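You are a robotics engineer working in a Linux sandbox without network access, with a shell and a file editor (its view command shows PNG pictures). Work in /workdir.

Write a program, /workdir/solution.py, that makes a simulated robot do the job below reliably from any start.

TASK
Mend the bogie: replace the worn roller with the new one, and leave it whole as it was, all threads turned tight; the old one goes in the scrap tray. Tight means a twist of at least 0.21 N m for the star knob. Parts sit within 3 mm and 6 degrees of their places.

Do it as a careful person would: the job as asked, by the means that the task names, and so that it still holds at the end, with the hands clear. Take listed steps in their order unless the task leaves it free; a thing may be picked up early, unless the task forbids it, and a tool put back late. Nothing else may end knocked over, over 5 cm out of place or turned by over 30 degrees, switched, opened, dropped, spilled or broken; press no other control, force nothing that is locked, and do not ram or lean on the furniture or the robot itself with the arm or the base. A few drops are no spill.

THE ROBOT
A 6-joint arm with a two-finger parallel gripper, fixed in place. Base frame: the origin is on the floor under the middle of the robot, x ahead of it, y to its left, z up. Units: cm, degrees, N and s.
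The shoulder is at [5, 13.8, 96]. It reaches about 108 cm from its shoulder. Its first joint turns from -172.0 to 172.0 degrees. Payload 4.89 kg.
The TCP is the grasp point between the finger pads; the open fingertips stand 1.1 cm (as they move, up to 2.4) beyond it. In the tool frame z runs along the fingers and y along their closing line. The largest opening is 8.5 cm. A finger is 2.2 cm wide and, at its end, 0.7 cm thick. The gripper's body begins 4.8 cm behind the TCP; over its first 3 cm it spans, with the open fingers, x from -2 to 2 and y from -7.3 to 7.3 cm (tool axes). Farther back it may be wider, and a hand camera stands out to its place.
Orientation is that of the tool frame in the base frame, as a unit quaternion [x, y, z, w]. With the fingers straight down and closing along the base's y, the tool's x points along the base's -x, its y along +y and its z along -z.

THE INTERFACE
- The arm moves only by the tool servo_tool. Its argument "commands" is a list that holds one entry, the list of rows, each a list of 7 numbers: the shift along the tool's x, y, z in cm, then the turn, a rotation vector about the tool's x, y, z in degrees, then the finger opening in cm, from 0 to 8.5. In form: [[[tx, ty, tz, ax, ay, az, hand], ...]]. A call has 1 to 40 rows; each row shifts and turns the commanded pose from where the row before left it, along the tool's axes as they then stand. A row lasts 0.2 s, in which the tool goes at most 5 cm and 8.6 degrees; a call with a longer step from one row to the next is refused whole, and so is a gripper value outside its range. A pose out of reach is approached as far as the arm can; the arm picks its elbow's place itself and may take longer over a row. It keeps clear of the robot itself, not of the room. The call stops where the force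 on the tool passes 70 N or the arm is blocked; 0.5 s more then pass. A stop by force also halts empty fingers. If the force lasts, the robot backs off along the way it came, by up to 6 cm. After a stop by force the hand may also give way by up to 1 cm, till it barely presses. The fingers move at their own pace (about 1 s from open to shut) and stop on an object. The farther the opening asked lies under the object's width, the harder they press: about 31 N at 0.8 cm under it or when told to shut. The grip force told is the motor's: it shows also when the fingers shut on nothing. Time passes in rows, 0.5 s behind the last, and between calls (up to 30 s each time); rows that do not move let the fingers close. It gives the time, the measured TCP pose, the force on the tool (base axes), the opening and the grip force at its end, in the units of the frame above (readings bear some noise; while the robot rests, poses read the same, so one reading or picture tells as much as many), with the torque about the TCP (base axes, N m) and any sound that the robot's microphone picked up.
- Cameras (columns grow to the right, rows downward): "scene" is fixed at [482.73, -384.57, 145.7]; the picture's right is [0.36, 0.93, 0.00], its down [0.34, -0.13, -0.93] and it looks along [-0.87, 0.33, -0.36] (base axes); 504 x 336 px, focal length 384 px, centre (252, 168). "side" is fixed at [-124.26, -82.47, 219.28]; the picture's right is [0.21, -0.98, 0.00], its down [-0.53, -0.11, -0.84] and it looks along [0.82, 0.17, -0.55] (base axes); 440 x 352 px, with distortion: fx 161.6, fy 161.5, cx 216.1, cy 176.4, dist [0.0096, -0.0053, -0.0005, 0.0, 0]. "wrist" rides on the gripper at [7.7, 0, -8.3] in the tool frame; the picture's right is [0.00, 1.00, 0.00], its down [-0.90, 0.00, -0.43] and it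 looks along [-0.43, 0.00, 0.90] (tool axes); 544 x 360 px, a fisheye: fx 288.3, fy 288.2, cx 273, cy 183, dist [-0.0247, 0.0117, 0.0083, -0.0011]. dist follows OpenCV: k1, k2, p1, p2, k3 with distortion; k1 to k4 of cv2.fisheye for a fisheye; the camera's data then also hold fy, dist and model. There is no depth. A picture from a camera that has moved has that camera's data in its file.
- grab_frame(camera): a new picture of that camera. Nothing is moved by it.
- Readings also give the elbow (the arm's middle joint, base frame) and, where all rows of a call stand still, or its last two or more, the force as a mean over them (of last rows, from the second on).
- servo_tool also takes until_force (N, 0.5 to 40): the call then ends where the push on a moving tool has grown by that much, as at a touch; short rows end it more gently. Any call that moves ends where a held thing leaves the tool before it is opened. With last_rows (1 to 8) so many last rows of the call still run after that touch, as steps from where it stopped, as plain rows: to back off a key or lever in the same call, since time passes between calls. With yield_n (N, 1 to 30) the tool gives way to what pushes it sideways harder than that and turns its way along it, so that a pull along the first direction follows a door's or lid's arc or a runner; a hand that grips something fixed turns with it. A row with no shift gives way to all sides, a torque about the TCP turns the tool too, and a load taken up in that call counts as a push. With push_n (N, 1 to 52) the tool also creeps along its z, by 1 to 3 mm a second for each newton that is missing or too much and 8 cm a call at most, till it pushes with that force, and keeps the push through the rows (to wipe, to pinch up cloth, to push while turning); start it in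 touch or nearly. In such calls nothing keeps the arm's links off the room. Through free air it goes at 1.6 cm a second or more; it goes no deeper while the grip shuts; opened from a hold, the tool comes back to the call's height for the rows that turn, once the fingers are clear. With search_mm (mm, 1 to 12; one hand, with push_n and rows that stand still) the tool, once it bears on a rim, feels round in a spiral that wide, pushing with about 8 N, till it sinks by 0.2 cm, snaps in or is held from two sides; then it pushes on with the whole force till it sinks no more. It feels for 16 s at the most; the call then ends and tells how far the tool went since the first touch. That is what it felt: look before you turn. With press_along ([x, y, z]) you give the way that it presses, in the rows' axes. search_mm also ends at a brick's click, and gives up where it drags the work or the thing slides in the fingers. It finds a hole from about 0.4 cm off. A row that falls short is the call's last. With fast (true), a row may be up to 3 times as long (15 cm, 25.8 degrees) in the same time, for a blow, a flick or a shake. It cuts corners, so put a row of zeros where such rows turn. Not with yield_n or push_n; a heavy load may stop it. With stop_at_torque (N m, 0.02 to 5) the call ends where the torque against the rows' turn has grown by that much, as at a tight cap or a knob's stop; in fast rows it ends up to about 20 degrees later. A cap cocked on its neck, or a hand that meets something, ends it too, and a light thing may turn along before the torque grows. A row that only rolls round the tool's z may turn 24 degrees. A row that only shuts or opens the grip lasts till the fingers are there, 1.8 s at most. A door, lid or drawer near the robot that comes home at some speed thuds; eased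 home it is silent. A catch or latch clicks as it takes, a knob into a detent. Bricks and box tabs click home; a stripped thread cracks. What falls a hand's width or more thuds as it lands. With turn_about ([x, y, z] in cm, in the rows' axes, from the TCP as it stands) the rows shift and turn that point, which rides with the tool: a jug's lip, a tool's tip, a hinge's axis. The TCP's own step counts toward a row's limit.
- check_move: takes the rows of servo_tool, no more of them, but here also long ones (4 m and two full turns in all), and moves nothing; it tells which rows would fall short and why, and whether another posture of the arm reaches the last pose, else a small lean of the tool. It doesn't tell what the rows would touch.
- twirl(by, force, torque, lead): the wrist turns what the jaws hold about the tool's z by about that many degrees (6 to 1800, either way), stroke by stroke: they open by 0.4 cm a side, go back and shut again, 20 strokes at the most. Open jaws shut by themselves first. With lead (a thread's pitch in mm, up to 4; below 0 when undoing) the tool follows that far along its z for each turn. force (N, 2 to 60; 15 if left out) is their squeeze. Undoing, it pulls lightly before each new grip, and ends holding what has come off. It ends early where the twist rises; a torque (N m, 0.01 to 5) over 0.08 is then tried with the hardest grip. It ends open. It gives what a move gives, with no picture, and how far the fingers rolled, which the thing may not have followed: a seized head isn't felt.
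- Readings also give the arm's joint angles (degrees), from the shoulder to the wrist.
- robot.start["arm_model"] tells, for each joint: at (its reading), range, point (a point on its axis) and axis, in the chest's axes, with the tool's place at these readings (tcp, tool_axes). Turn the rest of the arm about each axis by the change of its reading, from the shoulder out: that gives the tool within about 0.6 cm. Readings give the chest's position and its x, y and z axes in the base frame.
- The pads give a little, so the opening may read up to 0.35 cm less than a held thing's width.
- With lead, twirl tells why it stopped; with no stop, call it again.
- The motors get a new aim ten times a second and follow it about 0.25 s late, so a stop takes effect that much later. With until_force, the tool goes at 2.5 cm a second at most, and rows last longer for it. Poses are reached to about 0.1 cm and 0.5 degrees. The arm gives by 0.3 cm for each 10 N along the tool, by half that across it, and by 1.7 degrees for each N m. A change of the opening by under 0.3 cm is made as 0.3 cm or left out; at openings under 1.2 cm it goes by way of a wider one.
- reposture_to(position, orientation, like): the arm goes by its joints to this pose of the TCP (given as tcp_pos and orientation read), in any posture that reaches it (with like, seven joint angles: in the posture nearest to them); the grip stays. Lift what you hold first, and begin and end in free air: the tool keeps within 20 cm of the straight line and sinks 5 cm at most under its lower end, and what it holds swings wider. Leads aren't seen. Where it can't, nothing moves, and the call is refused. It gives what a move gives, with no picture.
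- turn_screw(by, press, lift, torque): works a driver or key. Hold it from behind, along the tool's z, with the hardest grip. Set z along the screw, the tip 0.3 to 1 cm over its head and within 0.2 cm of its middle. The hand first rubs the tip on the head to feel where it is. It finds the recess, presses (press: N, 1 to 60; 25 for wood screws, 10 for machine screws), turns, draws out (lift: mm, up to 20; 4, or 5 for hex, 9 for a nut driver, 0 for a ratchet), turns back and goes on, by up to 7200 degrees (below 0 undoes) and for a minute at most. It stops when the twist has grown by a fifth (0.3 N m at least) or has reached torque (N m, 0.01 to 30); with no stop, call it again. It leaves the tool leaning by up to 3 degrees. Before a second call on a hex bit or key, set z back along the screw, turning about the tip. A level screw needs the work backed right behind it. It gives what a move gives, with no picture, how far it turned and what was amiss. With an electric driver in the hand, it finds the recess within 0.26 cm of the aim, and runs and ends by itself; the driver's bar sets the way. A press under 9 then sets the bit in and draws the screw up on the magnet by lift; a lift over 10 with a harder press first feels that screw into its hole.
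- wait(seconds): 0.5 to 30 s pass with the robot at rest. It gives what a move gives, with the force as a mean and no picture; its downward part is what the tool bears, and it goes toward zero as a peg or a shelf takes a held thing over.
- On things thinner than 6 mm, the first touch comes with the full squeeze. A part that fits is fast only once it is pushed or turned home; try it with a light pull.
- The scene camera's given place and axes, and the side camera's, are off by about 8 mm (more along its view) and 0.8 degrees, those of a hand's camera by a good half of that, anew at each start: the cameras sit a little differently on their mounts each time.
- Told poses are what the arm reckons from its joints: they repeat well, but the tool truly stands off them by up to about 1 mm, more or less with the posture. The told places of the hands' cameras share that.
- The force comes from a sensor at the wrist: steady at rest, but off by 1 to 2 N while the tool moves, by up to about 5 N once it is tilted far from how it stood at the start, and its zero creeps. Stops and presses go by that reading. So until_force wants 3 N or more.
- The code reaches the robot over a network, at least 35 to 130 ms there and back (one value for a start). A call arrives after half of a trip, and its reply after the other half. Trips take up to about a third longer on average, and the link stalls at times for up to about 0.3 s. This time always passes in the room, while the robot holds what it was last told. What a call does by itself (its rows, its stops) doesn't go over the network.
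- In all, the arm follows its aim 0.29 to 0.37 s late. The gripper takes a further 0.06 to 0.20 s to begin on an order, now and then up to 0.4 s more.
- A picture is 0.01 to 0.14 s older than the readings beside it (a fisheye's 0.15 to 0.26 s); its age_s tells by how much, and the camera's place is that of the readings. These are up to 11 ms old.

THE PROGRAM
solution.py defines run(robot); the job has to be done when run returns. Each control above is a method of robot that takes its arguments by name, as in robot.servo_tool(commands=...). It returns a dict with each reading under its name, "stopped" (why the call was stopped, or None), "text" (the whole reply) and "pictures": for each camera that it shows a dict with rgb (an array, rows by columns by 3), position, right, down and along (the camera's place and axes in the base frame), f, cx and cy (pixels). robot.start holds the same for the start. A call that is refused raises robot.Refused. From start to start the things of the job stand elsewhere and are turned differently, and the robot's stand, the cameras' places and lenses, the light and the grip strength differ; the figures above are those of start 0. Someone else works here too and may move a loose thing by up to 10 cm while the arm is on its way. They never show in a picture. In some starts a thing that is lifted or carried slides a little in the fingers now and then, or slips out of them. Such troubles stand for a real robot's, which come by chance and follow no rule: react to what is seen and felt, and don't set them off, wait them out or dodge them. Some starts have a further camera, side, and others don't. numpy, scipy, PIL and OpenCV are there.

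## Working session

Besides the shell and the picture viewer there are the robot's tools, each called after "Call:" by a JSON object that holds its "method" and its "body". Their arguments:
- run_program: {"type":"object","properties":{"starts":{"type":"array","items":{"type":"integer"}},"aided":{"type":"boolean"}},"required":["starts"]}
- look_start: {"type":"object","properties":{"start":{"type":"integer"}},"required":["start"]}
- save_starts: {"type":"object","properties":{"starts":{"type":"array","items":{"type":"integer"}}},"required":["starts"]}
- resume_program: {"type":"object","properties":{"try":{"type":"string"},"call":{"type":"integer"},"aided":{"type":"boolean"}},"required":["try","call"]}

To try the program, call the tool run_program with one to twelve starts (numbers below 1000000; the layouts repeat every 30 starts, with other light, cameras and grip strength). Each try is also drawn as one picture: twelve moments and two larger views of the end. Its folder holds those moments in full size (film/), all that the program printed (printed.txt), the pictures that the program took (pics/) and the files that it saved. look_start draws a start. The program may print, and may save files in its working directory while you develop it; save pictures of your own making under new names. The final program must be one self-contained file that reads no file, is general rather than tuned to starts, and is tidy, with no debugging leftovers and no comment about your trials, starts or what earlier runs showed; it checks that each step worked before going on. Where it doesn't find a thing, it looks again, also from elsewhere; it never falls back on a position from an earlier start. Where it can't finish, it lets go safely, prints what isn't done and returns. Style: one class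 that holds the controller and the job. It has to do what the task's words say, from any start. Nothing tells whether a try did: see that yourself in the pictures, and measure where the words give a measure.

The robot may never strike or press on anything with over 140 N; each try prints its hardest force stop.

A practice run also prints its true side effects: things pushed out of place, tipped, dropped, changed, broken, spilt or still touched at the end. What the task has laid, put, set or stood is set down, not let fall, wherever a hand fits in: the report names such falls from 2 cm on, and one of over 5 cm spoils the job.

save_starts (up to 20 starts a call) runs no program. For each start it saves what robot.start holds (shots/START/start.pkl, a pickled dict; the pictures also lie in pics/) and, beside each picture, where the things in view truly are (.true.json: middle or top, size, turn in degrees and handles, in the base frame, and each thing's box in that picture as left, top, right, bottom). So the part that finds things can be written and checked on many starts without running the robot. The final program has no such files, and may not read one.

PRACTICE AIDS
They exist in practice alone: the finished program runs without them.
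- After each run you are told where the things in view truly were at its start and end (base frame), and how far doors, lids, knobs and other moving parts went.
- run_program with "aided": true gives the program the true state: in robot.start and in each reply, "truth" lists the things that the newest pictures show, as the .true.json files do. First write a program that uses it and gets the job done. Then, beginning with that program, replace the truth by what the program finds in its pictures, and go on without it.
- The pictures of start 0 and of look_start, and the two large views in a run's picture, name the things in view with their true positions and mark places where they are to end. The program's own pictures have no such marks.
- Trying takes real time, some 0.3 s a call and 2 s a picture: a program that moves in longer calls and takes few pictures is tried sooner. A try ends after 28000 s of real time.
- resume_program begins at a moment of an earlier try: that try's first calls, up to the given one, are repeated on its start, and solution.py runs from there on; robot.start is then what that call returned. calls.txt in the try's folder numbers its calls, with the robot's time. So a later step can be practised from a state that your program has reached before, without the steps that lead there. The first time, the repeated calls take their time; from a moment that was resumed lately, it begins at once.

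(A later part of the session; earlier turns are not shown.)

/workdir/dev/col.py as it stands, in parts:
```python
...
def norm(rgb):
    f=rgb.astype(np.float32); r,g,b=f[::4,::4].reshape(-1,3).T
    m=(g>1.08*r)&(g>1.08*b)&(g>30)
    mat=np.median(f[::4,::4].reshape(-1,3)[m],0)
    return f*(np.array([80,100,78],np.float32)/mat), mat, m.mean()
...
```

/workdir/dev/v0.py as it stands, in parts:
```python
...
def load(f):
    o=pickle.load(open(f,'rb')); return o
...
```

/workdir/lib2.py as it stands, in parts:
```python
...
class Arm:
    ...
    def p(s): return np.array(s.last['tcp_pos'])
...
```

```bash
cd /workdir/dev; cat > vis.py <<'E'
import cv2
import numpy as np
from scipy import ndimage
from scipy.optimize import least_squares
from scipy.spatial.transform import Rotation as Rot

UP = np.array([0.0, 0.0, 1.0])
MAT_RGB = np.array([80, 100, 78], np.float32)


def heading(yaw):
    return np.array([np.cos(np.radians(yaw)), np.sin(np.radians(yaw)), 0.0])


def spin(yaw):
    return Rot.from_euler("z", yaw, degrees=True)


def tip_length(gap):
    return float(np.interp(gap, [0, 1.5, 2.45, 3.3, 4.5, 5.5, 7, 8.5],
                           [2.39, 2.38, 2.33, 2.28, 2.12, 1.96, 1.6, 1.05]))


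def balance(rgb):
    rgb = rgb.astype(np.float32)
    pixels = rgb[::4, ::4].reshape(-1, 3)
    r, g, b = pixels.T
    mat = (g > 1.08 * r) & (g > 1.08 * b) & (g > 30)
    return rgb * (MAT_RGB / np.median(pixels[mat], axis=0)) if mat.sum() > 200 else rgb


def project(view, points, mount):
    axes = np.stack([view["right"], view["down"], view["along"]], axis=1)
    q = ((points - view["position"]) @ axes - mount[:3]) @ Rot.from_rotvec(mount[3:]).as_matrix()
    radius = np.hypot(q[..., 0], q[..., 1]) + 1e-9
    angle = np.arctan2(radius, q[..., 2])
    scale = angle * np.polyval([*view["dist"][::-1], 1], angle ** 2) / radius
    return np.stack([view["cx"] + view["f"] * scale * q[..., 0],
                     view["cy"] + view["fy"] * scale * q[..., 1]], axis=-1)


def sample(image, uv):
    uv = uv.astype(np.float32)
    return cv2.remap(image, uv[..., 0], uv[..., 1], cv2.INTER_LINEAR)


def box(xs, ys, zs):
    return np.array([[x, y, z] for x in xs for y in ys for z in zs], float)


def hand_solids(gap):
    """Convex pieces of the gripper, in the tool frame."""
    tip, half = tip_length(gap), gap / 2
    solids = [box((-2.2, 2.2), (-7.5, 7.5), (-8, -4.4))]
    for side in (-1, 1):
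        pad = box((-1.25, 1.25), side * np.array([half - 0.1, half + 0.9]), (tip + 0.1, tip - 4))
        knuckle = box((-2.0, 2.0), side * np.array([half + 0.0, half + 2.6]), (tip - 3.4,))
        solids.append(pad)
        solids.append(np.vstack([knuckle, box((-2.1, 2.1), side * np.array([0.8, 7.5]), (-5.5,))]))
    return solids


def shadow(view, solids, mount):
    """Mask of the pixels that the convex solids cover."""
    mask = np.zeros(view["rgb"].shape[:2], np.uint8)
    for solid in solids:
        outline = cv2.convexHull(np.round(project(view, solid, mount)).astype(np.int32))
        cv2.fillConvexPoly(mask, outline, 1)
    return mask
E
cat > tv.py <<'E'
import pickle,re,json,sys,glob
from vis import *
def loadv(f):
    o=pickle.load(open(f,'rb')); p=dict(o['pictures']['wrist']); p['raw']=p['rgb']; p['rgb']=balance(p['rgb'])
    A=np.stack([p['right'],p['down'],p['along']],1)
    if 'reading' in o:
        r=o['reading']; p['tcp']=np.array(r['tcp_pos']); p['rot']=Rot.from_quat(r['orientation']); p['gap']=r['finger_gap']
    else:
        s=np.sin(np.radians(25.3)); c=np.cos(np.radians(25.3))
        T=np.array([[0,-c,-s],[1,0,0],[0,-s,c]]); p['rot']=Rot.from_matrix(A@T.T); p['tcp']=p['position']-p['rot'].apply([7.7,0,-8.3]); p['gap']=None
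    p['truth']=o.get('truth'); p['name']=f
    return p
def show(ims,cols,out='../pics/m.png'):
    ims=[np.clip(i,0,255).astype(np.uint8)[...,::-1] for i in ims]
    while len(ims)%cols: ims.append(np.zeros_like(ims[0]))
    cv2.imwrite(out,np.vstack([np.hstack(ims[i:i+cols]) for i in range(0,len(ims),cols)]))
E
cat > t1.py <<'E'
from tv import *
v=loadv('../data/0/c1.pkl')
A=np.stack([v['right'],v['down'],v['along']],1); print(v['rot'].inv().as_matrix()@A, v['rot'].inv().apply(v['position']-v['tcp']))
ims=[]
for f,g in [('../data/0/c1.pkl',8.5),('../runs/007_start4/r4.pkl',5.45),('../runs/007_start4/q0.pkl',3.6),('../runs/007_start4/s0.pkl',2.4)]:
    v=loadv(f); print(v['gap'],v['tcp'])
    m=shadow(v,[v['tcp']+v['rot'].apply(s) for s in hand_solids(g)],np.zeros(6))
    im=v['rgb']*1.5; e=cv2.morphologyEx(m,cv2.MORPH_GRADIENT,np.ones((2,2)))>0; im[e]=(255,255,0)
    ims.append(cv2.resize(im[::-1,::-1],None,fx=1.5,fy=1.5))
show(ims,2)
E
python3 t1.py
```

```text
[[ 9.47549050e-04 -9.02788964e-01 -4.30155283e-01]
 [ 9.99914885e-01  1.16317487e-03 -3.06746336e-04]
 [ 8.80009117e-04 -4.30096726e-01  9.02790030e-01]] [ 7.6997336   0.02249934 -8.31729501]
8.51 [36.68 65.56 90.02]
None [19.4618369  60.28505957 76.81579469]
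None [16.99130108 44.95025916 76.41390511]
None [37.57996756 41.79791424 85.29751559]
```

View /workdir/pics/m.png

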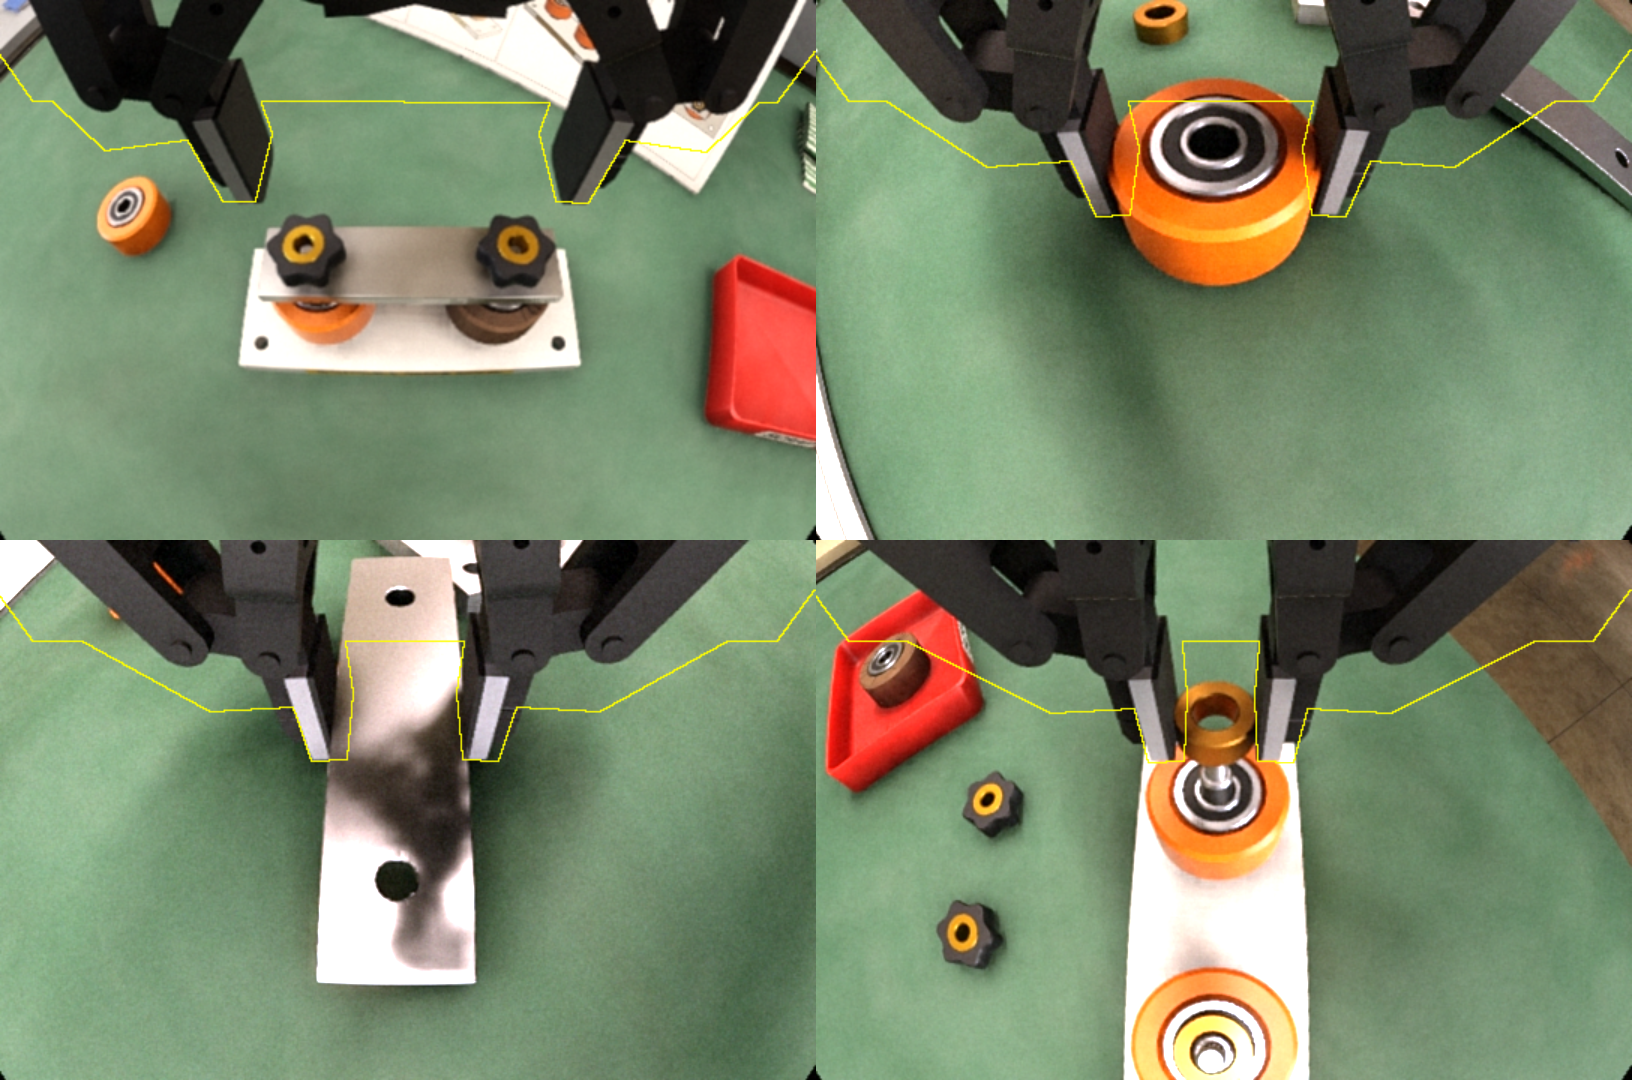

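```bash
cd /workdir/dev; python3 - <<'E'
s=open('vis.py').read()
a=s.index('def hand_solids'); b=s.index('def shadow')
s=s[:a]+'''def hand_solids(gap):
    """Convex pieces of the gripper, in the tool frame."""
    tip, half = tip_length(gap), gap / 2
    solids = [box((-2.2, 2.2), (-4, 4), (-8, -6.6))]
    for side in (-1, 1):
        solids.append(box((-1.2, 1.2), side * np.array([half, half + 1.0]), (tip + 0.1, tip - 4)))
        solids.append(np.vstack([box((-1.5, 1.5), side * np.array([half + 0.4, half + 3.2]), (tip - 4,)),
                                 box((-2, 2), side * np.array([0.8, 7.0]), (-7.5,))]))
    return solids


'''+s[b:]
s+='''

def ring(radius, z, count, colour=(0, 0, 0), wall=0, centre=(0, 0)):
    """Edge samples round a circle: place, outward normal, colour key and wall rule.

    The colour key weighs (inside - outside); zeros take any contrast. A sample with wall 1 counts only
    where its wall faces the camera, one with wall -1 only where it faces away."""
    out = np.array([heading(a) for a in np.arange(count) * 360 / count])
    return np.hstack([radius * out + [*centre, z], out, np.tile([*colour, wall], (count, 1))])


def frame(length, width, z, step, colour=(0, 0, 0), wall=0):
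    """Edge samples round a rectangle, laid out as in ring."""
    rows = []
    for side in (-1, 1):
        rows += [[x, side * width / 2, z, 0, side, 0, *colour, wall]
                 for x in np.linspace(0.4 - length / 2, length / 2 - 0.4, int(length / step))]
        rows += [[side * length / 2, y, z, side, 0, 0, *colour, wall]
                 for y in np.linspace(0.4 - width / 2, width / 2 - 0.4, int(1.5 * width / step))]
    return np.array(rows)


def match(view, edges, place, rot, mount, hidden, span):
    """Pairs the visible edge samples with edges in the picture, up to span pixels away."""
    points, out = place + rot.apply(edges[:, :3]), rot.apply(edges[:, 3:6])
    uv = project(view, points, mount)
    tangent = project(view, points + 0.02 * np.cross(rot.apply(UP), out), mount) - uv
    normal = tangent[:, ::-1] * [1, -1] / np.linalg.norm(tangent, axis=1, keepdims=True)
    normal *= np.sign(np.sum(normal * (project(view, points + 0.02 * out, mount) - uv), axis=1))[:, None]
    facing = np.sum(out * (view["position"] - points), axis=1)
    blocked = cv2.copyMakeBorder(hidden[4:-4, 4:-4], 4, 4, 4, 4, cv2.BORDER_CONSTANT, value=1)
    height, width = blocked.shape
    seen = (edges[:, 9] * facing >= 0) & (blocked[np.clip(uv[:, 1], 0, height - 1).astype(int),
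                                                  np.clip(uv[:, 0], 0, width - 1).astype(int)] == 0)
    if seen.sum() < 6:
        return edges[:0, :3], uv[:0], normal[:0], int(seen.sum())
    edges, uv, normal = edges[seen], uv[seen], normal[seen]
    steps = np.arange(-1.5 * span - 3, 1.5 * span + 3.1, 0.5)
    lines = uv[:, None] + steps[:, None] * normal[:, None]
    sideways = normal[:, None, ::-1] * [1, -1]
    profile = sum(sample(view["rgb"], lines + k * sideways) for k in (-0.8, 0, 0.8)) / 3
    drop = -2 * ndimage.gaussian_filter1d(profile, 1.4, axis=1, order=1, mode="nearest")
    key = edges[:, None, 6:9]
    strength = np.where(key.any(axis=2), np.maximum(np.sum(drop * key, axis=2), 0),
                        np.linalg.norm(drop, axis=2) / np.sqrt(3))
    rows = np.arange(len(uv))
    grid = np.arange(-span, span + 0.1, 0.5)
    shifts = np.stack(np.meshgrid(grid, grid), axis=-1).reshape(-1, 2)
    index = np.round((shifts @ normal.T - steps[0]) * 2).astype(int)
    merit = strength / (strength.max(axis=1, keepdims=True) + 6)
    best = index[np.argmax(merit[rows, index].mean(axis=1) - 0.002 * np.hypot(*shifts.T))]
    near = np.abs(np.arange(len(steps)) - best[:, None]) <= 4
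    peak = np.clip(np.argmax(strength * near, axis=1), 1, len(steps) - 2)
    left, top, right = (strength[rows, peak + k] for k in (-1, 0, 1))
    good = (top > 3) & (top >= left) & (top >= right)
    offset = steps[peak] + 0.25 * (right - left) / np.maximum(2 * top - left - right, 1e-6)
    return edges[good, :3], (uv + offset[:, None] * normal)[good], normal[good], len(uv)


def fit(views, edges, place, rot, slack, mount, mount_slack=np.zeros(6), span=5):
    """Fits a part's pose, and the camera's mount if it is given slack, to the edges in the views.

    views holds (picture, mask of hidden pixels) pairs. slack says how far the part may shift (cm) and
    turn (degrees) along its own axes. Also gives the share of the visible edge samples that fit."""
    scale = np.concatenate([slack, mount_slack])
    free = scale > 0

    def unpack(values):
        change = np.zeros(12)
        change[free] = values * scale[free]
        return place + rot.apply(change[:3]), rot * Rot.from_rotvec(change[3:6], degrees=True), mount + change[6:]

    def misfit(values):
        at, turned, camera = unpack(values)
        return np.concatenate([np.sum((project(view, at + turned.apply(local), camera) - uv) * normal, axis=1)
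                               for (view, _), (local, uv, normal, _) in zip(views, pairs) if len(local)])

    def cost(values):
        error = misfit(values)
        return np.concatenate([np.sign(error) * np.sqrt(np.log1p((error / soft) ** 2)), values])

    values = np.zeros(free.sum())
    for reach, soft in ((span, 3.0), (min(span, 3), 1.0), (1, 0.6)):
        pairs = [match(view, edges, *unpack(values), hidden, reach) for view, hidden in views]
        if sum(len(pair[0]) for pair in pairs) < 8:
            return place, rot, mount, 0.0
        values = least_squares(cost, values, method="lm", xtol=1e-4, ftol=1e-4).x
    fit.last = pairs, misfit(values)
    return *unpack(values), np.sum(np.abs(misfit(values)) < 1) / sum(pair[3] for pair in pairs)
'''
open('vis.py','w').write(s)
E
cat >> tv.py <<'E'
def cyl(c,r,z0,z1): return np.vstack([ring(r,z,16,centre=c)[:,:3] for z in (z0,z1)])
def hand(v,mount,gap=None):
    return shadow(v,[v['tcp']+v['rot'].apply(s) for s in hand_solids(gap or v['gap'])],mount)
def draw(v,pair,edges,place,rot,mount,size=130,sc=4,mask=None):
    c=project(v,place+rot.apply(edges[:,:3].mean(0)),mount); o=np.round(c-size/2).astype(int)
    M=np.array([[sc,0,-o[0]*sc],[0,sc,-o[1]*sc]],float)
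    im=cv2.warpAffine(v['rgb']*(1 if mask is None else 1-0.3*mask[...,None]).astype(np.float32) if mask is not None else v['rgb'],M,(int(size*sc),int(size*sc)),flags=cv2.INTER_CUBIC)
    im=np.ascontiguousarray(np.clip(im*1.15,0,255).astype(np.uint8))
    if len(pair[0]):
      for p in (pair[1]-o)*sc: cv2.circle(im,tuple(np.round(p).astype(int)),2,(255,0,255),-1)
      for p in (project(v,place+rot.apply(pair[0]),mount)-o)*sc: cv2.circle(im,tuple(np.round(p).astype(int)),1,(0,255,255),-1)
    return im[::-1,::-1]
def truth(v,name):
    return [t for t in v['truth'] if t['name']==name]
E
cat > t2.py <<'E'
from tv import *
import time
np.set_printoptions(precision=3,suppress=True,linewidth=200)
DARK=(-1/3,-1/3,-1/3); WHITE=(.5,0,.5); BRASS=(.7,.3,-.6)
def model(hx=8.8,hy=2.4,hr=.35,kr=.87,kz=8.9,L=20,W=7.6,px=4.6):
    base=np.vstack([ring(hr,1.2,16,DARK,centre=(a*hx,b*hy)) for a in(-1,1) for b in(-1,1)]+[frame(L,W,1.2,1.0,WHITE,-1)])
    knobs=np.vstack([ring(kr,kz,32,BRASS,centre=(a*px,0)) for a in(-1,1)])
    return base,knobs
STACK=[cyl((a*4.6,0),2.95,2.1,5.5) for a in(-1,1)]+[box((-7.2,7.2),(-2,2),(6.4,7.4))]+[cyl((a*4.6,0),1.85,7.3,9) for a in(-1,1)]
if __name__=='__main__':
  for st in sys.argv[1:]:
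    V=[loadv(f'../data/{st}/c{i}.pkl') for i in range(4)]
    t=truth(V[0],'bogie base')[0]; P0=np.array([*t['centre'][:2],74.]); R0=spin(t['yaw']); m=np.zeros(6)
    base,knobs=model(); t0=time.time()
    P,R=P0+[.3,-.3,0],R0*spin(2)
    for it in range(2):
        views=[]
        for v in V:
            h=hand(v,m); views.append((v,h))
        P,R,m,q=fit(views,np.vstack([base,knobs]),P,R,[2,2,0,0,0,5],m,[.5,.5,.5,.01,.01,.01],span=10 if it==0 else 3)
    pairs,e=fit.last
    print(st,P-P0,'%.2f'%(R0.inv()*R).as_rotvec(degrees=True)[2],m[:3],np.degrees(m[3:]),'q %.2f mad %.2f t %.1f'%(q,np.median(np.abs(e)),time.time()-t0))
  show([draw(v,p,base,P,R,m,260,3) for v,p in zip(V,pairs)],2)
E
python3 t2.py 1 2 3 5 6 7 8 9 10 0
```

```text
1 [-0.036 -0.091  0.   ] -0.19 [0.194 0.346 0.239] [-0.001 -0.19   0.402] q 0.69 mad 0.57 t 0.4
2 [0.02  0.045 0.   ] 0.54 [0.116 0.045 0.08 ] [0.244 0.14  0.387] q 0.74 mad 0.38 t 0.4
3 [ 0.109 -0.001  0.   ] -0.41 [-0.032 -0.307  1.237] [ 0.165 -0.063 -0.191] q 0.70 mad 0.55 t 0.4
5 [0.037 0.124 0.   ] -0.57 [-0.195 -0.045  0.478] [-0.005 -0.37   0.516] q 0.71 mad 0.51 t 0.4
6 [-0.002  0.05   0.   ] -0.53 [ 0.454 -0.048  0.069] [ 0.099 -0.172  0.344] q 0.69 mad 0.51 t 0.3
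7 [-0.042 -0.045  0.   ] 0.25 [-0.281 -0.206  1.263] [-0.356  0.502 -0.316] q 0.70 mad 0.39 t 0.4
8 [ 0.015 -0.047  0.   ] 0.58 [-0.044 -0.534 -0.187] [ 0.56   0.081 -0.385] q 0.74 mad 0.43 t 0.3
9 [0.029 0.083 0.   ] -0.30 [0.195 0.264 0.325] [ 0.564 -0.172 -0.019] q 0.74 mad 0.39 t 0.3
10 [-0.072  0.035  0.   ] -0.69 [ 0.534 -0.102  0.711] [-0.502 -0.222 -0.019] q 0.73 mad 0.50 t 0.3
0 [ 0.007 -0.025  0.   ] -0.82 [ 0.227  0.328 -0.362] [-0.076  0.087  0.486] q 0.74 mad 0.41 t 0.3
```

View /workdir/pics/m.png

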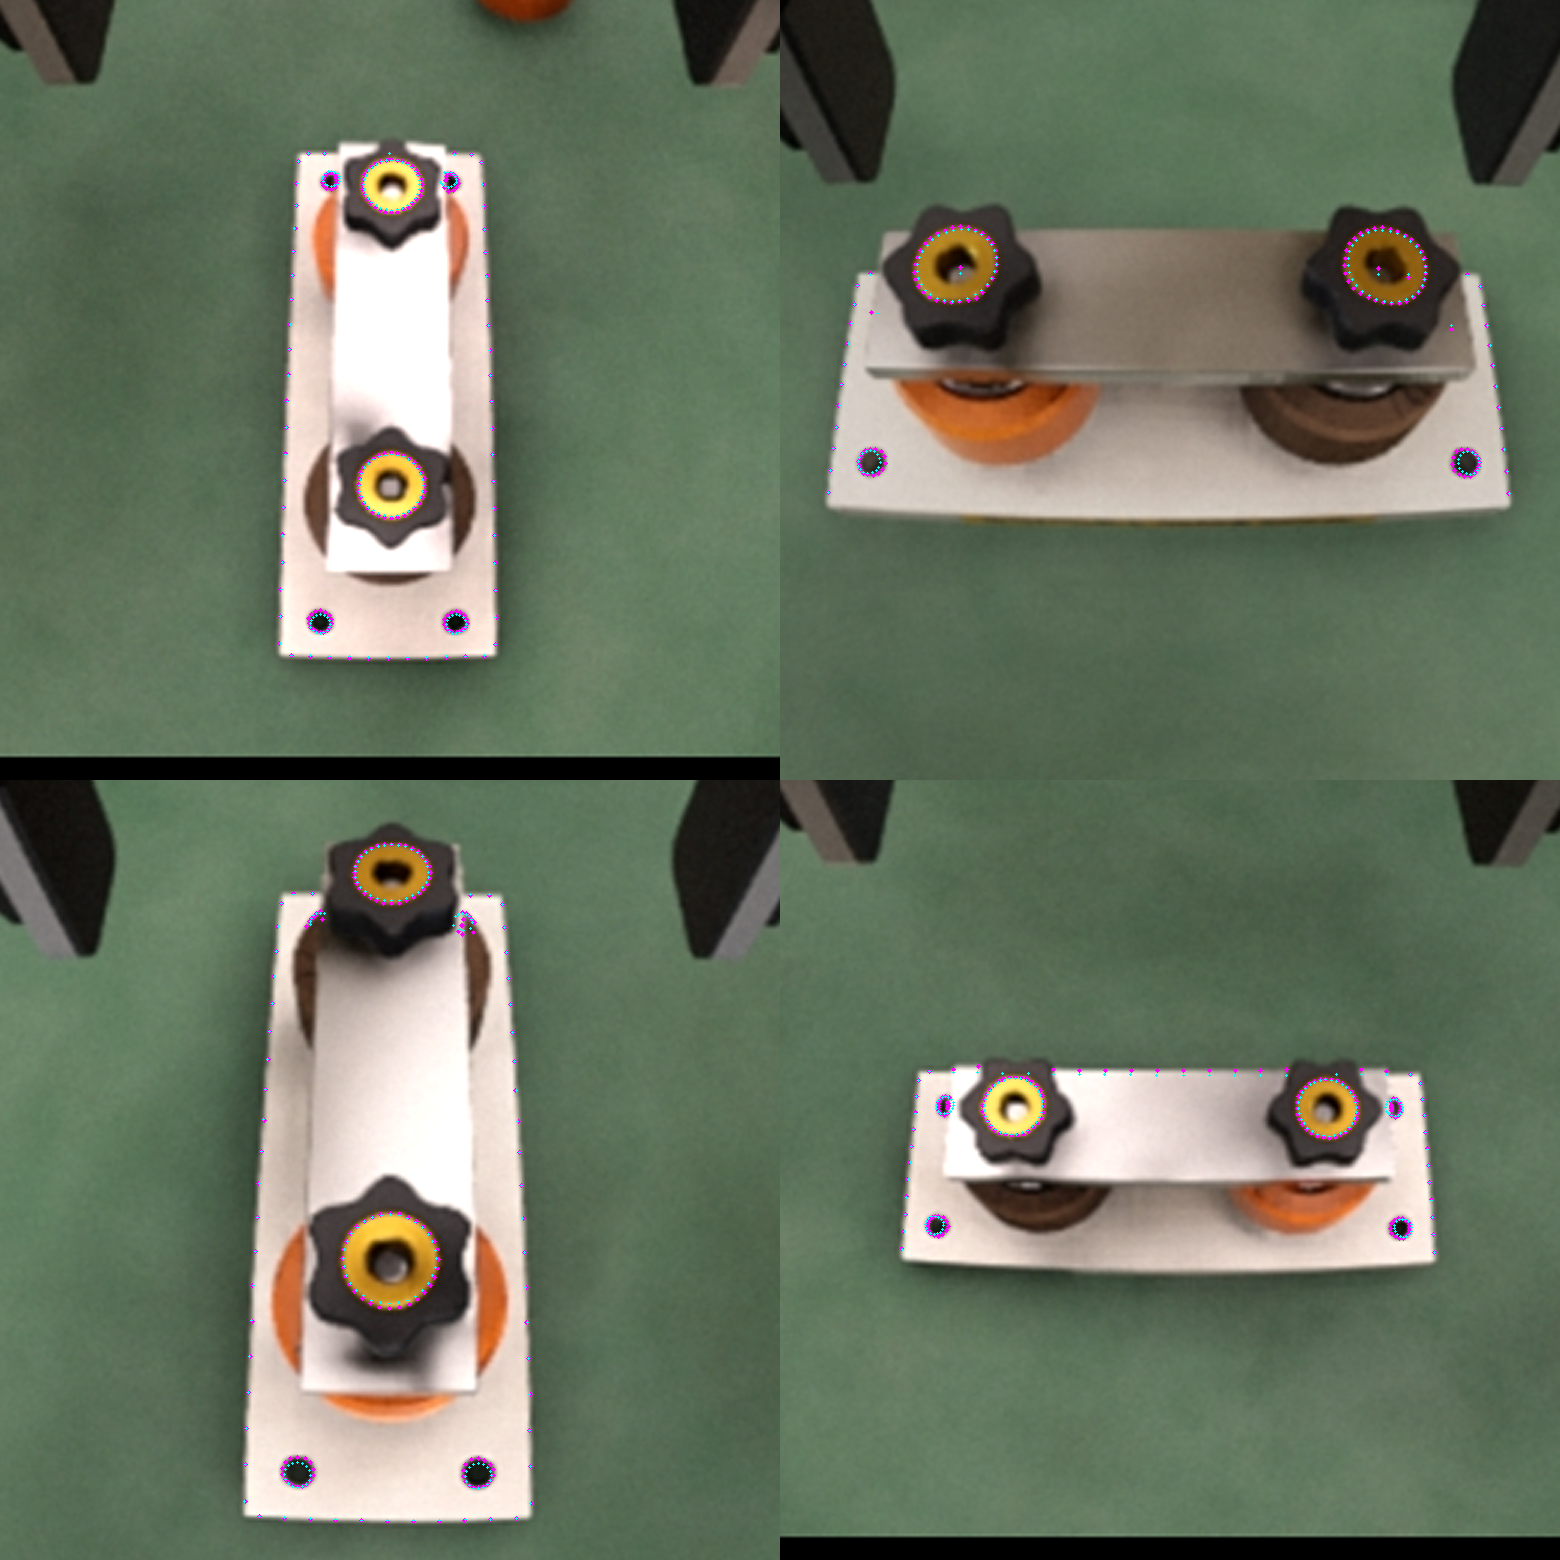

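```bash
cd /workdir/dev; python3 - <<'E'
s=open('vis.py').read()
s=s.replace("def fit(views, edges, place,","def fit(views, place,")
s=s.replace("for (view, _), (local, uv, normal, _) in zip(views, pairs)","for (view, _, _), (local, uv, normal, _) in zip(views, pairs)")
s=s.replace("for view, hidden in views]","for view, edges, hidden in views]")
s=s.replace("views holds (picture, mask of hidden pixels) pairs.","views holds (picture, edge samples, mask of hidden pixels).")
open('vis.py','w').write(s)
E
cat > t3.py <<'E'
from t2 import *
import os
def calib(st,geo={},V=None):
    V=V or [loadv(f'../data/{st}/c{i}.pkl') for i in range(4)]
    t=truth(V[0],'bogie base')[0]; P0=np.array([*t['centre'][:2],74.]); R0=spin(t['yaw']); m=np.zeros(6)
    base,knobs=model(**geo); P,R=P0,R0
    for it in range(2):
        views=[]
        for v in V:
            h=hand(v,m); views+=[(v,base,h|shadow(v,[P+R.apply(s) for s in STACK],m)),(v,knobs,h)]
        P,R,m,q=fit(views,P,R,[2,2,0,0,0,5],m,[.5,.5,.5,.01,.01,.01],span=10 if it==0 else 3)
    return V,views,P,R,m,q,P0,R0
if __name__=='__main__':
  G=[]
  for st in sorted(os.listdir('../data'),key=int):
    V,views,P,R,m,q,P0,R0=calib(st,dict(hr=.42,kr=.89)); pairs,e=fit.last
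    def res(x):
        p=P+[x[0],x[1],0]; r=R*spin(x[2]); mm=m+x[3:9]; dhx,dhy,dhr,dkr,dkz,dpx,dL,df=x[9:17]; out=[]
        for i,((v,_,_),(loc,uv,n,_)) in enumerate(zip(views,pairs)):
            loc=loc.copy()
            if i%2:
                c=np.zeros_like(loc); c[:,0]=np.sign(loc[:,0])*4.6; c[:,2]=8.9
                loc=loc+(loc-c)/.89*dkr+np.sign(c)*[dpx,0,dkz]
            else:
                c=np.sign(loc)*[8.8,2.4,1.2]; hole=np.linalg.norm(loc-c,axis=1)<.5
                loc[hole]+=((loc-c)/.42*dhr+np.sign(c)*[dhx,dhy,0])[hole]
                loc[~hole,0]+=(np.sign(loc[:,0])*(np.abs(loc[:,0])>9.99)*dL)[~hole]
                loc[~hole,1]+=(np.sign(loc[:,1])*(np.abs(loc[:,1])>3.79)*dL)[~hole]
            v2=dict(v); v2['f']=v['f']*(1+df); v2['fy']=v['fy']*(1+df)
            out.append(((project(v2,p+r.apply(loc),mm)-uv)*n).sum(1))
        return np.concatenate(out+[[df*1e4]])
    s=least_squares(res,np.zeros(17),loss='cauchy',f_scale=.5); G.append(s.x[9:])
    print(st,'f %.1f'%V[0]['f'],(P-P0)[:2],'%.2f'%(R0.inv()*R).as_rotvec(degrees=True)[2],m[:3],np.degrees(m[3:]),'q %.2f mad %.2f -> %.2f'%(q,np.median(np.abs(e)),np.median(np.abs(s.fun))),s.x[9:])
  print(np.median(G,0),np.std(G,0))
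E
python3 t3.py
```

```text
0 f 288.3 [-0.    -0.024] -0.67 [ 0.206  0.342 -0.383] [-0.043  0.154  0.344] q 0.95 mad 0.27 -> 0.11 [-0.107 -0.011 -0.019  0.024 -0.018  0.007  0.007 -0.   ]
1 f 288.3 [-0.044 -0.082] -0.20 [0.258 0.331 0.213] [-0.037 -0.312  0.377] q 0.92 mad 0.40 -> 0.15 [-0.102  0.001 -0.028  0.041 -0.022  0.011  0.019  0.   ]
2 f 288.3 [0.011 0.039] 0.52 [0.115 0.06  0.046] [0.282 0.141 0.404] q 0.96 mad 0.28 -> 0.14 [-0.088  0.001 -0.011  0.021  0.037  0.003  0.018  0.   ]
3 f 288.3 [ 0.101 -0.002] -0.30 [-0.056 -0.286  1.216] [ 0.216  0.003 -0.288] q 0.90 mad 0.40 -> 0.13 [-0.101 -0.012 -0.029  0.031  0.021  0.001  0.02  -0.   ]
5 f 288.3 [0.028 0.127] -0.61 [-0.163 -0.025  0.46 ] [ 0.037 -0.438  0.555] q 0.89 mad 0.37 -> 0.12 [-0.098 -0.008 -0.038  0.033  0.029 -0.002  0.027  0.   ]
6 f 288.3 [0.    0.043] -0.73 [ 0.458 -0.056  0.04 ] [ 0.087 -0.202  0.506] q 0.92 mad 0.37 -> 0.14 [-0.106 -0.004 -0.025  0.03   0.01  -0.011  0.01   0.   ]
7 f 288.3 [-0.034 -0.051] -0.11 [-0.239 -0.207  1.222] [-0.344  0.358  0.006] q 0.96 mad 0.28 -> 0.14 [-0.111 -0.013  0.004  0.019 -0.014  0.003 -0.005 -0.   ]
8 f 288.3 [ 0.022 -0.045] 0.35 [ 0.002 -0.542 -0.21 ] [ 0.534 -0.045 -0.152] q 0.95 mad 0.30 -> 0.14 [-0.122 -0.011 -0.017  0.028 -0.073  0.01  -0.007 -0.   ]
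9 f 288.3 [0.024 0.085] -0.01 [0.158 0.273 0.28 ] [ 0.587 -0.056 -0.263] q 0.98 mad 0.25 -> 0.11 [-0.094 -0.008  0.002  0.018  0.034  0.001  0.007  0.   ]
10 f 288.3 [-0.07   0.035] -0.88 [ 0.58  -0.116  0.697] [-0.524 -0.339  0.123] q 0.90 mad 0.38 -> 0.14 [-0.099  0.004 -0.03   0.029  0.04   0.     0.028  0.   ]
11 f 288.3 [0.062 0.013] -0.66 [ 0.128 -0.327  1.034] [-0.59   0.104  0.336] q 0.94 mad 0.33 -> 0.15 [-0.101 -0.012 -0.016  0.028 -0.019  0.01   0.011 -0.   ]
12 f 288.3 [-0.055  0.024] 1.26 [ 0.108 -0.063 -0.409] [ 0.27   0.462 -0.849] q 0.95 mad 0.30 -> 0.12 [-0.116 -0.002 -0.015  0.023 -0.005 -0.004  0.003  0.   ]
13 f 288.3 [-0.055  0.102] -0.19 [ 0.256 -0.152  0.728] [0.494 0.878 0.036] q 0.97 mad 0.38 -> 0.14 [-0.108 -0.012 -0.012  0.026 -0.011 -0.     0.004 -0.   ]
14 f 288.3 [ 0.018 -0.019] -0.84 [-0.019 -0.351 -0.092] [ 0.353 -0.163 -0.202] q 0.93 mad 0.34 -> 0.13 [-0.123 -0.01  -0.017  0.028 -0.04   0.005 -0.003 -0.   ]
15 f 288.3 [-0.033  0.105] -0.43 [-0.175 -0.093  0.115] [ 0.372 -0.1    0.764] q 0.86 mad 0.39 -> 0.13 [-0.096 -0.007 -0.056  0.036  0.016  0.006  0.043  0.   ]
16 f 288.3 [ 0.108 -0.048] -0.79 [ 0.148  0.314 -0.301] [-0.081 -0.088  0.385] q 0.91 mad 0.38 -> 0.13 [-0.104 -0.007 -0.033  0.04  -0.048  0.019  0.023  0.   ]
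17 f 288.3 [0.076 0.086] 0.18 [ 0.103 -0.161 -0.511] [ 0.021 -0.123  0.253] q 0.95 mad 0.32 -> 0.14 [-0.108 -0.003 -0.009  0.024  0.018 -0.005  0.007  0.   ]
18 f 288.3 [ 0.001 -0.086] 1.12 [ 0.344 -0.094 -0.949] [-0.514  0.332 -0.213] q 0.89 mad 0.38 -> 0.15 [-0.107 -0.009 -0.041  0.033 -0.044  0.005  0.024 -0.   ]
19 f 288.3 [ 0.057 -0.065] -1.10 [ 0.115  0.02  -0.17 ] [ 0.072 -0.062  0.45 ] q 0.97 mad 0.31 -> 0.11 [-0.112 -0.005 -0.013  0.024  0.001 -0.005 -0.    -0.   ]
20 f 288.3 [ 0.054 -0.013] 0.10 [ 0.445  0.095 -0.178] [-0.42   0.176 -0.88 ] q 0.91 mad 0.37 -> 0.14 [-0.113 -0.007 -0.018  0.029  0.001  0.002  0.009  0.   ]
21 f 288.3 [-0.001 -0.071] -0.10 [ 0.437 -0.216  0.091] [ 0.32  -0.029  0.376] q 0.93 mad 0.37 -> 0.12 [-0.084 -0.003 -0.033  0.031  0.064 -0.006  0.034  0.   ]
22 f 288.3 [-0.028 -0.133] -0.53 [-0.378 -0.154 -0.521] [-0.51   0.118  0.337] q 0.97 mad 0.25 -> 0.13 [-0.126 -0.012 -0.006  0.015 -0.016 -0.007 -0.013 -0.   ]
23 f 288.3 [-0.083  0.006] -0.44 [ 0.543 -0.231  0.483] [-0.591  0.003  0.463] q 0.96 mad 0.28 -> 0.12 [-0.115 -0.017 -0.003  0.023 -0.049  0.011 -0.008 -0.   ]
24 f 288.3 [-0.023  0.011] -0.28 [0.381 0.183 0.618] [-0.262  0.385  0.751] q 0.97 mad 0.36 -> 0.13 [-0.101 -0.007 -0.005  0.028  0.002  0.002  0.009 -0.   ]
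25 f 288.3 [0.011 0.013] -0.76 [ 0.128  0.128 -0.812] [-0.041 -0.177  0.203] q 0.98 mad 0.29 -> 0.12 [-0.116 -0.019 -0.003  0.023 -0.052  0.008 -0.013 -0.   ]
26 f 288.3 [-0.046 -0.036] 0.09 [ 0.348 -0.463 -0.275] [-0.017  0.375 -0.555] q 0.96 mad 0.28 -> 0.17 [-0.104  0.004  0.005  0.015  0.044 -0.012 -0.     0.   ]
27 f 288.3 [0.08  0.086] 0.49 [ 0.016 -0.057  0.604] [0.412 0.277 0.133] q 0.94 mad 0.31 -> 0.17 [-0.117 -0.006 -0.     0.014  0.024 -0.01  -0.003 -0.   ]
28 f 288.3 [-0.09  -0.065] -0.59 [0.189 0.154 0.513] [-0.299 -0.246  0.287] q 0.97 mad 0.27 -> 0.13 [-0.117 -0.007  0.002  0.019 -0.037  0.005 -0.01  -0.   ]
29 f 288.3 [0.053 0.028] 1.06 [ 0.283  0.162 -0.005] [0.028 0.249 0.003] q 0.95 mad 0.33 -> 0.12 [-0.094 -0.003 -0.017  0.027  0.026 -0.001  0.021 -0.   ]
34 f 288.3 [ 0.033 -0.01 ] -1.51 [-0.223  0.058  0.149] [ 0.079 -0.528  0.981] q 0.96 mad 0.31 -> 0.11 [-0.101 -0.011 -0.012  0.025 -0.     0.008  0.013  0.   ]
53 f 288.3 [0.019 0.06 ] -1.08 [0.111 0.142 0.201] [ 0.124 -0.427  1.119] q 0.87 mad 0.35 -> 0.13 [-0.099  0.    -0.036  0.032  0.034 -0.006  0.025  0.   ]
57 f 288.3 [-0.047 -0.003] 0.12 [-0.002 -0.361 -0.174] [0.213 0.146 0.213] q 0.97 mad 0.28 -> 0.12 [-0.11  -0.011 -0.016  0.019  0.02  -0.005  0.005 -0.   ]
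[-0.106 -0.007 -0.016  0.027  0.001  0.001  0.008 -0.   ] [0.01  0.005 0.014 0.007 0.033 0.007 0.014 0.   ]
```

```bash
cd /workdir/dev; sed -i 's/hx=8.8,hy=2.4,hr=.35,kr=.87/hx=8.7,hy=2.4,hr=.41,kr=.915/' t2.py; cat > t4.py <<'E'
from t3 import *
M={}
for st in sorted(os.listdir('../data'),key=int):
    V,views,P,R,m,q,P0,R0=calib(st); a=(R0.inv()*R).as_rotvec(degrees=True)[2]; e1=np.median(np.abs(fit.last[1]))
    V,views,P,R,m,q2,P0,R0=calib(st,V=[loadv(f'../data/{st}/{n}.pkl') for n in 'c0 c1 c2 c3 o12 o52'.split()])
    M[st]=(P,R,m)
    print(st,(P-P0)[:2],'%.2f -> %.2f'%(a,(R0.inv()*R).as_rotvec(degrees=True)[2]),m[:3],np.degrees(m[3:]),'q %.2f %.2f mad %.2f %.2f'%(q,q2,e1,np.median(np.abs(fit.last[1]))))
pickle.dump(M,open('cal.pkl','wb'))
E
python3 t4.py
```

```text
0 [-0.004 -0.025] -0.74 -> -0.10 [ 0.103  0.324 -0.373] [-0.097  0.447 -0.149] q 1.00 1.00 mad 0.12 0.15
1 [-0.049 -0.083] -0.52 -> 0.37 [0.174 0.268 0.209] [-0.215 -0.055 -0.128] q 1.00 1.00 mad 0.19 0.23
2 [0.008 0.034] 0.40 -> 0.46 [0.129 0.009 0.05 ] [0.13  0.103 0.449] q 1.00 1.00 mad 0.13 0.16
3 [ 0.092 -0.009] -0.22 -> -0.21 [-0.071 -0.369  1.199] [-0.036  0.045 -0.359] q 1.00 0.99 mad 0.16 0.20
5 [0.021 0.124] -1.16 -> 0.08 [-0.283 -0.055  0.443] [-0.071 -0.089 -0.04 ] q 1.00 1.00 mad 0.19 0.22
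6 [-0.008  0.034] -0.94 -> -0.21 [ 0.387 -0.119  0.048] [-0.079  0.002  0.045] q 1.00 1.00 mad 0.16 0.19
7 [-0.035 -0.047] 0.09 -> -0.03 [-0.223 -0.203  1.222] [-0.347  0.333 -0.061] q 1.00 1.00 mad 0.17 0.21
8 [ 0.02  -0.048] 0.16 -> -0.11 [ 0.123 -0.563 -0.185] [ 0.476 -0.356  0.229] q 1.00 1.00 mad 0.16 0.17
9 [0.02  0.081] 0.12 -> -0.29 [0.211 0.23  0.294] [ 0.453 -0.211 -0.008] q 1.00 1.00 mad 0.13 0.13
10 [-0.081  0.026] -0.92 -> -0.22 [ 0.53  -0.198  0.673] [-0.747 -0.154 -0.485] q 1.00 0.99 mad 0.15 0.20
11 [0.062 0.011] -0.69 -> -0.12 [ 0.035 -0.348  1.039] [-0.66   0.391 -0.148] q 1.00 1.00 mad 0.15 0.17
12 [-0.053  0.014] 1.09 -> 0.28 [ 0.22  -0.071 -0.382] [0.24  0.119 0.054] q 1.00 1.00 mad 0.12 0.16
13 [-0.063  0.099] 0.13 -> 0.44 [ 0.149 -0.209  0.739] [ 0.336  1.183 -0.526] q 1.00 1.00 mad 0.14 0.15
14 [ 0.014 -0.024] -0.91 -> -0.56 [-0.074 -0.411 -0.099] [ 0.18  -0.021 -0.445] q 1.00 1.00 mad 0.14 0.14
15 [-0.041  0.101] -0.65 -> 0.54 [-0.331 -0.148  0.08 ] [ 0.208  0.343 -0.107] q 0.99 0.98 mad 0.24 0.27
16 [ 0.099 -0.05 ] -1.03 -> -0.39 [ 0.118  0.249 -0.323] [-0.263  0.023  0.027] q 1.00 1.00 mad 0.17 0.21
17 [0.075 0.08 ] 0.18 -> 0.16 [ 0.102 -0.202 -0.493] [-0.089 -0.124  0.278] q 1.00 1.00 mad 0.14 0.16
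18 [-0.001 -0.087] 1.01 -> 0.39 [ 0.47  -0.118 -0.957] [-0.604 -0.022  0.446] q 1.00 1.00 mad 0.19 0.21
19 [ 0.047 -0.067] -1.34 -> -0.45 [ 0.039 -0.051 -0.164] [-0.123  0.168 -0.123] q 1.00 1.00 mad 0.11 0.14
20 [ 0.059 -0.024] 0.22 -> -0.43 [ 0.499  0.067 -0.174] [-0.522 -0.004 -0.367] q 1.00 0.99 mad 0.14 0.18
21 [-0.014 -0.076] -0.21 -> 0.20 [ 0.419 -0.307  0.072] [0.062 0.043 0.091] q 1.00 1.00 mad 0.17 0.21
22 [-0.038 -0.135] -0.55 -> -0.30 [-0.412 -0.223 -0.508] [-0.697  0.209  0.148] q 1.00 1.00 mad 0.15 0.17
23 [-0.09   0.006] -0.90 -> 0.20 [ 0.454 -0.259  0.488] [-0.665  0.275 -0.127] q 1.00 1.00 mad 0.14 0.15
24 [-0.031  0.01 ] -0.70 -> 0.10 [0.336 0.108 0.627] [-0.477  0.531  0.393] q 1.00 1.00 mad 0.14 0.16
25 [0.01  0.018] -1.03 -> -0.42 [ 0.076  0.146 -0.762] [-0.003 -0.021 -0.119] q 1.00 1.00 mad 0.14 0.14
26 [-0.055 -0.045] 0.26 -> -0.36 [ 0.412 -0.535 -0.244] [-0.213  0.19  -0.125] q 1.00 1.00 mad 0.19 0.17
27 [0.08  0.084] 0.58 -> 0.18 [ 0.054 -0.07   0.613] [0.352 0.168 0.389] q 1.00 1.00 mad 0.20 0.17
28 [-0.098 -0.067] -0.78 -> -0.22 [0.15  0.134 0.525] [-0.364 -0.114 -0.056] q 1.00 1.00 mad 0.16 0.14
29 [0.056 0.016] 0.90 -> 0.48 [ 0.385  0.091 -0.007] [-0.18  -0.047  0.509] q 1.00 1.00 mad 0.11 0.14
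34 [0.03  0.002] -1.95 -> -0.17 [-0.418  0.07   0.153] [ 0.078  0.057 -0.214] q 1.00 1.00 mad 0.12 0.17
53 [0.007 0.05 ] -1.34 -> 0.12 [-0.066  0.05   0.172] [-0.119  0.107  0.051] q 0.99 0.99 mad 0.17 0.24
57 [-0.054 -0.   ] 0.03 -> 0.26 [ 0.011 -0.382 -0.165] [0.142 0.125 0.064] q 1.00 1.00 mad 0.13 0.16
```

```bash
cd /workdir/dev; cat > t5.py <<'E'
from t3 import *
M=pickle.load(open('cal.pkl','rb'))
V=[loadv(f'../runs/004_start4/{n}.pkl') for n in 'a0 b0 b1 b2 b3'.split()]
for v in V: v['gap']=8.5; print(v['tcp'])
V,views,P,R,m,q,P0,R0=calib('4',V=V); print(P,R.as_rotvec(degrees=True),m,q,np.median(np.abs(fit.last[1]))); M['4']=(P,R,m); pickle.dump(M,open('cal.pkl','wb'))
def ortho(v,m,c,z,half,res,yaw=0):
    g=np.arange(-half,half+1e-6,res); X,Y=np.meshgrid(g,-g)
    P=np.array([*c[:2],z])+X[...,None]*heading(yaw)+Y[...,None]*heading(yaw+90)
    return sample(v['rgb'],project(v,P,m))
LIGHT=(1/3,1/3,1/3)
RO=np.vstack([ring(.88,3,24,LIGHT),ring(1.4,3,32,DARK),ring(1.68,3,32,(0,.3,.7))])
if __name__=='__main__':
  ims=[]; prof=[]
  for st in '0 1 2 3 5 6 7 8'.split():
    v=loadv(f'../data/{st}/n.pkl'); m=M[st][2]; c=[t for t in truth(v,'roller') if t['centre'][2]<76][0]['centre']
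    p,r,_,q=fit([(v,RO,hand(v,m))],np.array([*c[:2],74.]),spin(0),[1,1,0,0,0,0],m); print(st,p[:2]-c[:2],q)
    ims.append(ortho(v,m,p,77,3.4,.02,45-90)[:340,:340])
    rr=np.arange(.3,3.1,.05); prof.append([sample(v['rgb'],project(v,p+ring(x,3,64)[None,:,:3],m))[0].mean(0) for x in rr])
  for f,g in (('r3',7.5),('r4',5.45),('r5',5.45),('r6',7.5)):
    v=loadv(f'../runs/007_start4/{f}.pkl'); m=M['4'][2]; c=[t for t in truth(v,'roller') if np.hypot(*(t['centre'][:2]-v['tcp'][:2]))<3][0]['centre']
    p,r,_,q=fit([(v,RO,hand(v,m,g))],np.array([*c[:2],c[2]-1.5]),spin(0),[1,1,0,0,0,0],m); print(f,c,p[:2]-c[:2],q)
    ims.append(ortho(v,m,p,p[2]+3,3.4,.02,np.degrees(np.arctan2(*(-v['rot'].apply([1,0,0]))[1::-1]))-90)[:340,:340])
  for x,p in zip(rr,np.mean(prof,0)): print('%.2f'%x,p.round(0),end='; ')
  show(ims,4)
E
python3 t5.py
```

```text
[ 29.999  45.043 110.039]
[ 32.981  44.019 100.002]
[32.124 41.535 89.087]
[29.671 37.166 85.127]
[29.655 37.104 83.139]
[33.423 44.136 74.   ] [  0.      0.    -28.855] [-0.197  0.256  0.185 -0.004  0.013 -0.003] 0.9495548961424333 0.2125992766561891
0 [-0.057 -0.057] 0.5568181818181818
1 [-0.026  0.015] 0.5227272727272727
2 [0.056 0.054] 0.5
3 [0.046 0.036] 0.48863636363636365
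5 [-0.037  0.125] 0.5
6 [-0.007 -0.037] 0.5227272727272727
7 [0.034 0.04 ] 0.5113636363636364
8 [-0.14   0.017] 0.5
r3 [19.5, 60.5, 75.5] [-0.004  0.124] 0.5681818181818182
r4 [19.4, 60.4, 75.5] [-0.026  0.024] 0.5
r5 [37.6, 41.8, 84.5] [0.013 0.033] 0.5454545454545454
r6 [37.6, 41.8, 77.8] [0.075 0.07 ] 0.48863636363636365
0.30 [ 8. 10.  7.]; 0.35 [ 8. 10.  7.]; 0.40 [8. 9. 6.]; 0.45 [8. 8. 5.]; 0.50 [12. 11.  8.]; 0.55 [28. 25. 22.]; 0.60 [57. 52. 49.]; 0.65 [95. 88. 85.]; 0.70 [128. 119. 116.]; 0.75 [142. 133. 130.]; 0.80 [132. 123. 120.]; 0.85 [106.  98.  95.]; 0.90 [77. 69. 67.]; 0.95 [60. 53. 50.]; 1.00 [54. 48. 45.]; 1.05 [54. 47. 45.]; 1.10 [54. 47. 45.]; 1.15 [54. 48. 45.]; 1.20 [60. 53. 50.]; 1.25 [78. 70. 66.]; 1.30 [106.  97.  93.]; 1.35 [133. 123. 119.]; 1.40 [150. 139. 134.]; 1.45 [157. 144. 138.]; 1.50 [158. 141. 135.]; 1.55 [153. 130. 121.]; 1.60 [141. 109.  96.]; 1.65 [127.  82.  62.]; 1.70 [119.  61.  32.]; 1.75 [127.  57.  19.]; 1.80 [148.  70.  21.]; 1.85 [173.  89.  32.]; 1.90 [191. 104.  40.]; 1.95 [199. 111.  42.]; 2.00 [200. 112.  41.]; 2.05 [200. 111.  40.]; 2.10 [200. 111.  40.]; 2.15 [200. 111.  40.]; 2.20 [200. 111.  40.]; 2.25 [200. 111.  39.]; 2.30 [200. 111.  40.]; 2.35 [200. 111.  40.]; 2.40 [200. 111.  40.]; 2.45 [198. 110.  41.]; 2.50 [194. 109.  42.]; 2.55 [185. 105.  41.]; 2.60 [172. 100.  41.]; 2.65 [156.  94.  41.]; 2.70 [137.  88.  41.]; 2.75 [120.  83.  43.]; 2.80 [104.  78.  43.]; 2.85 [92. 74. 43.]; 2.90 [85. 72. 43.]; 2.95 [82. 72. 45.]; 3.00 [80. 72. 46.]; 3.05 [78. 72. 47.]; 
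```

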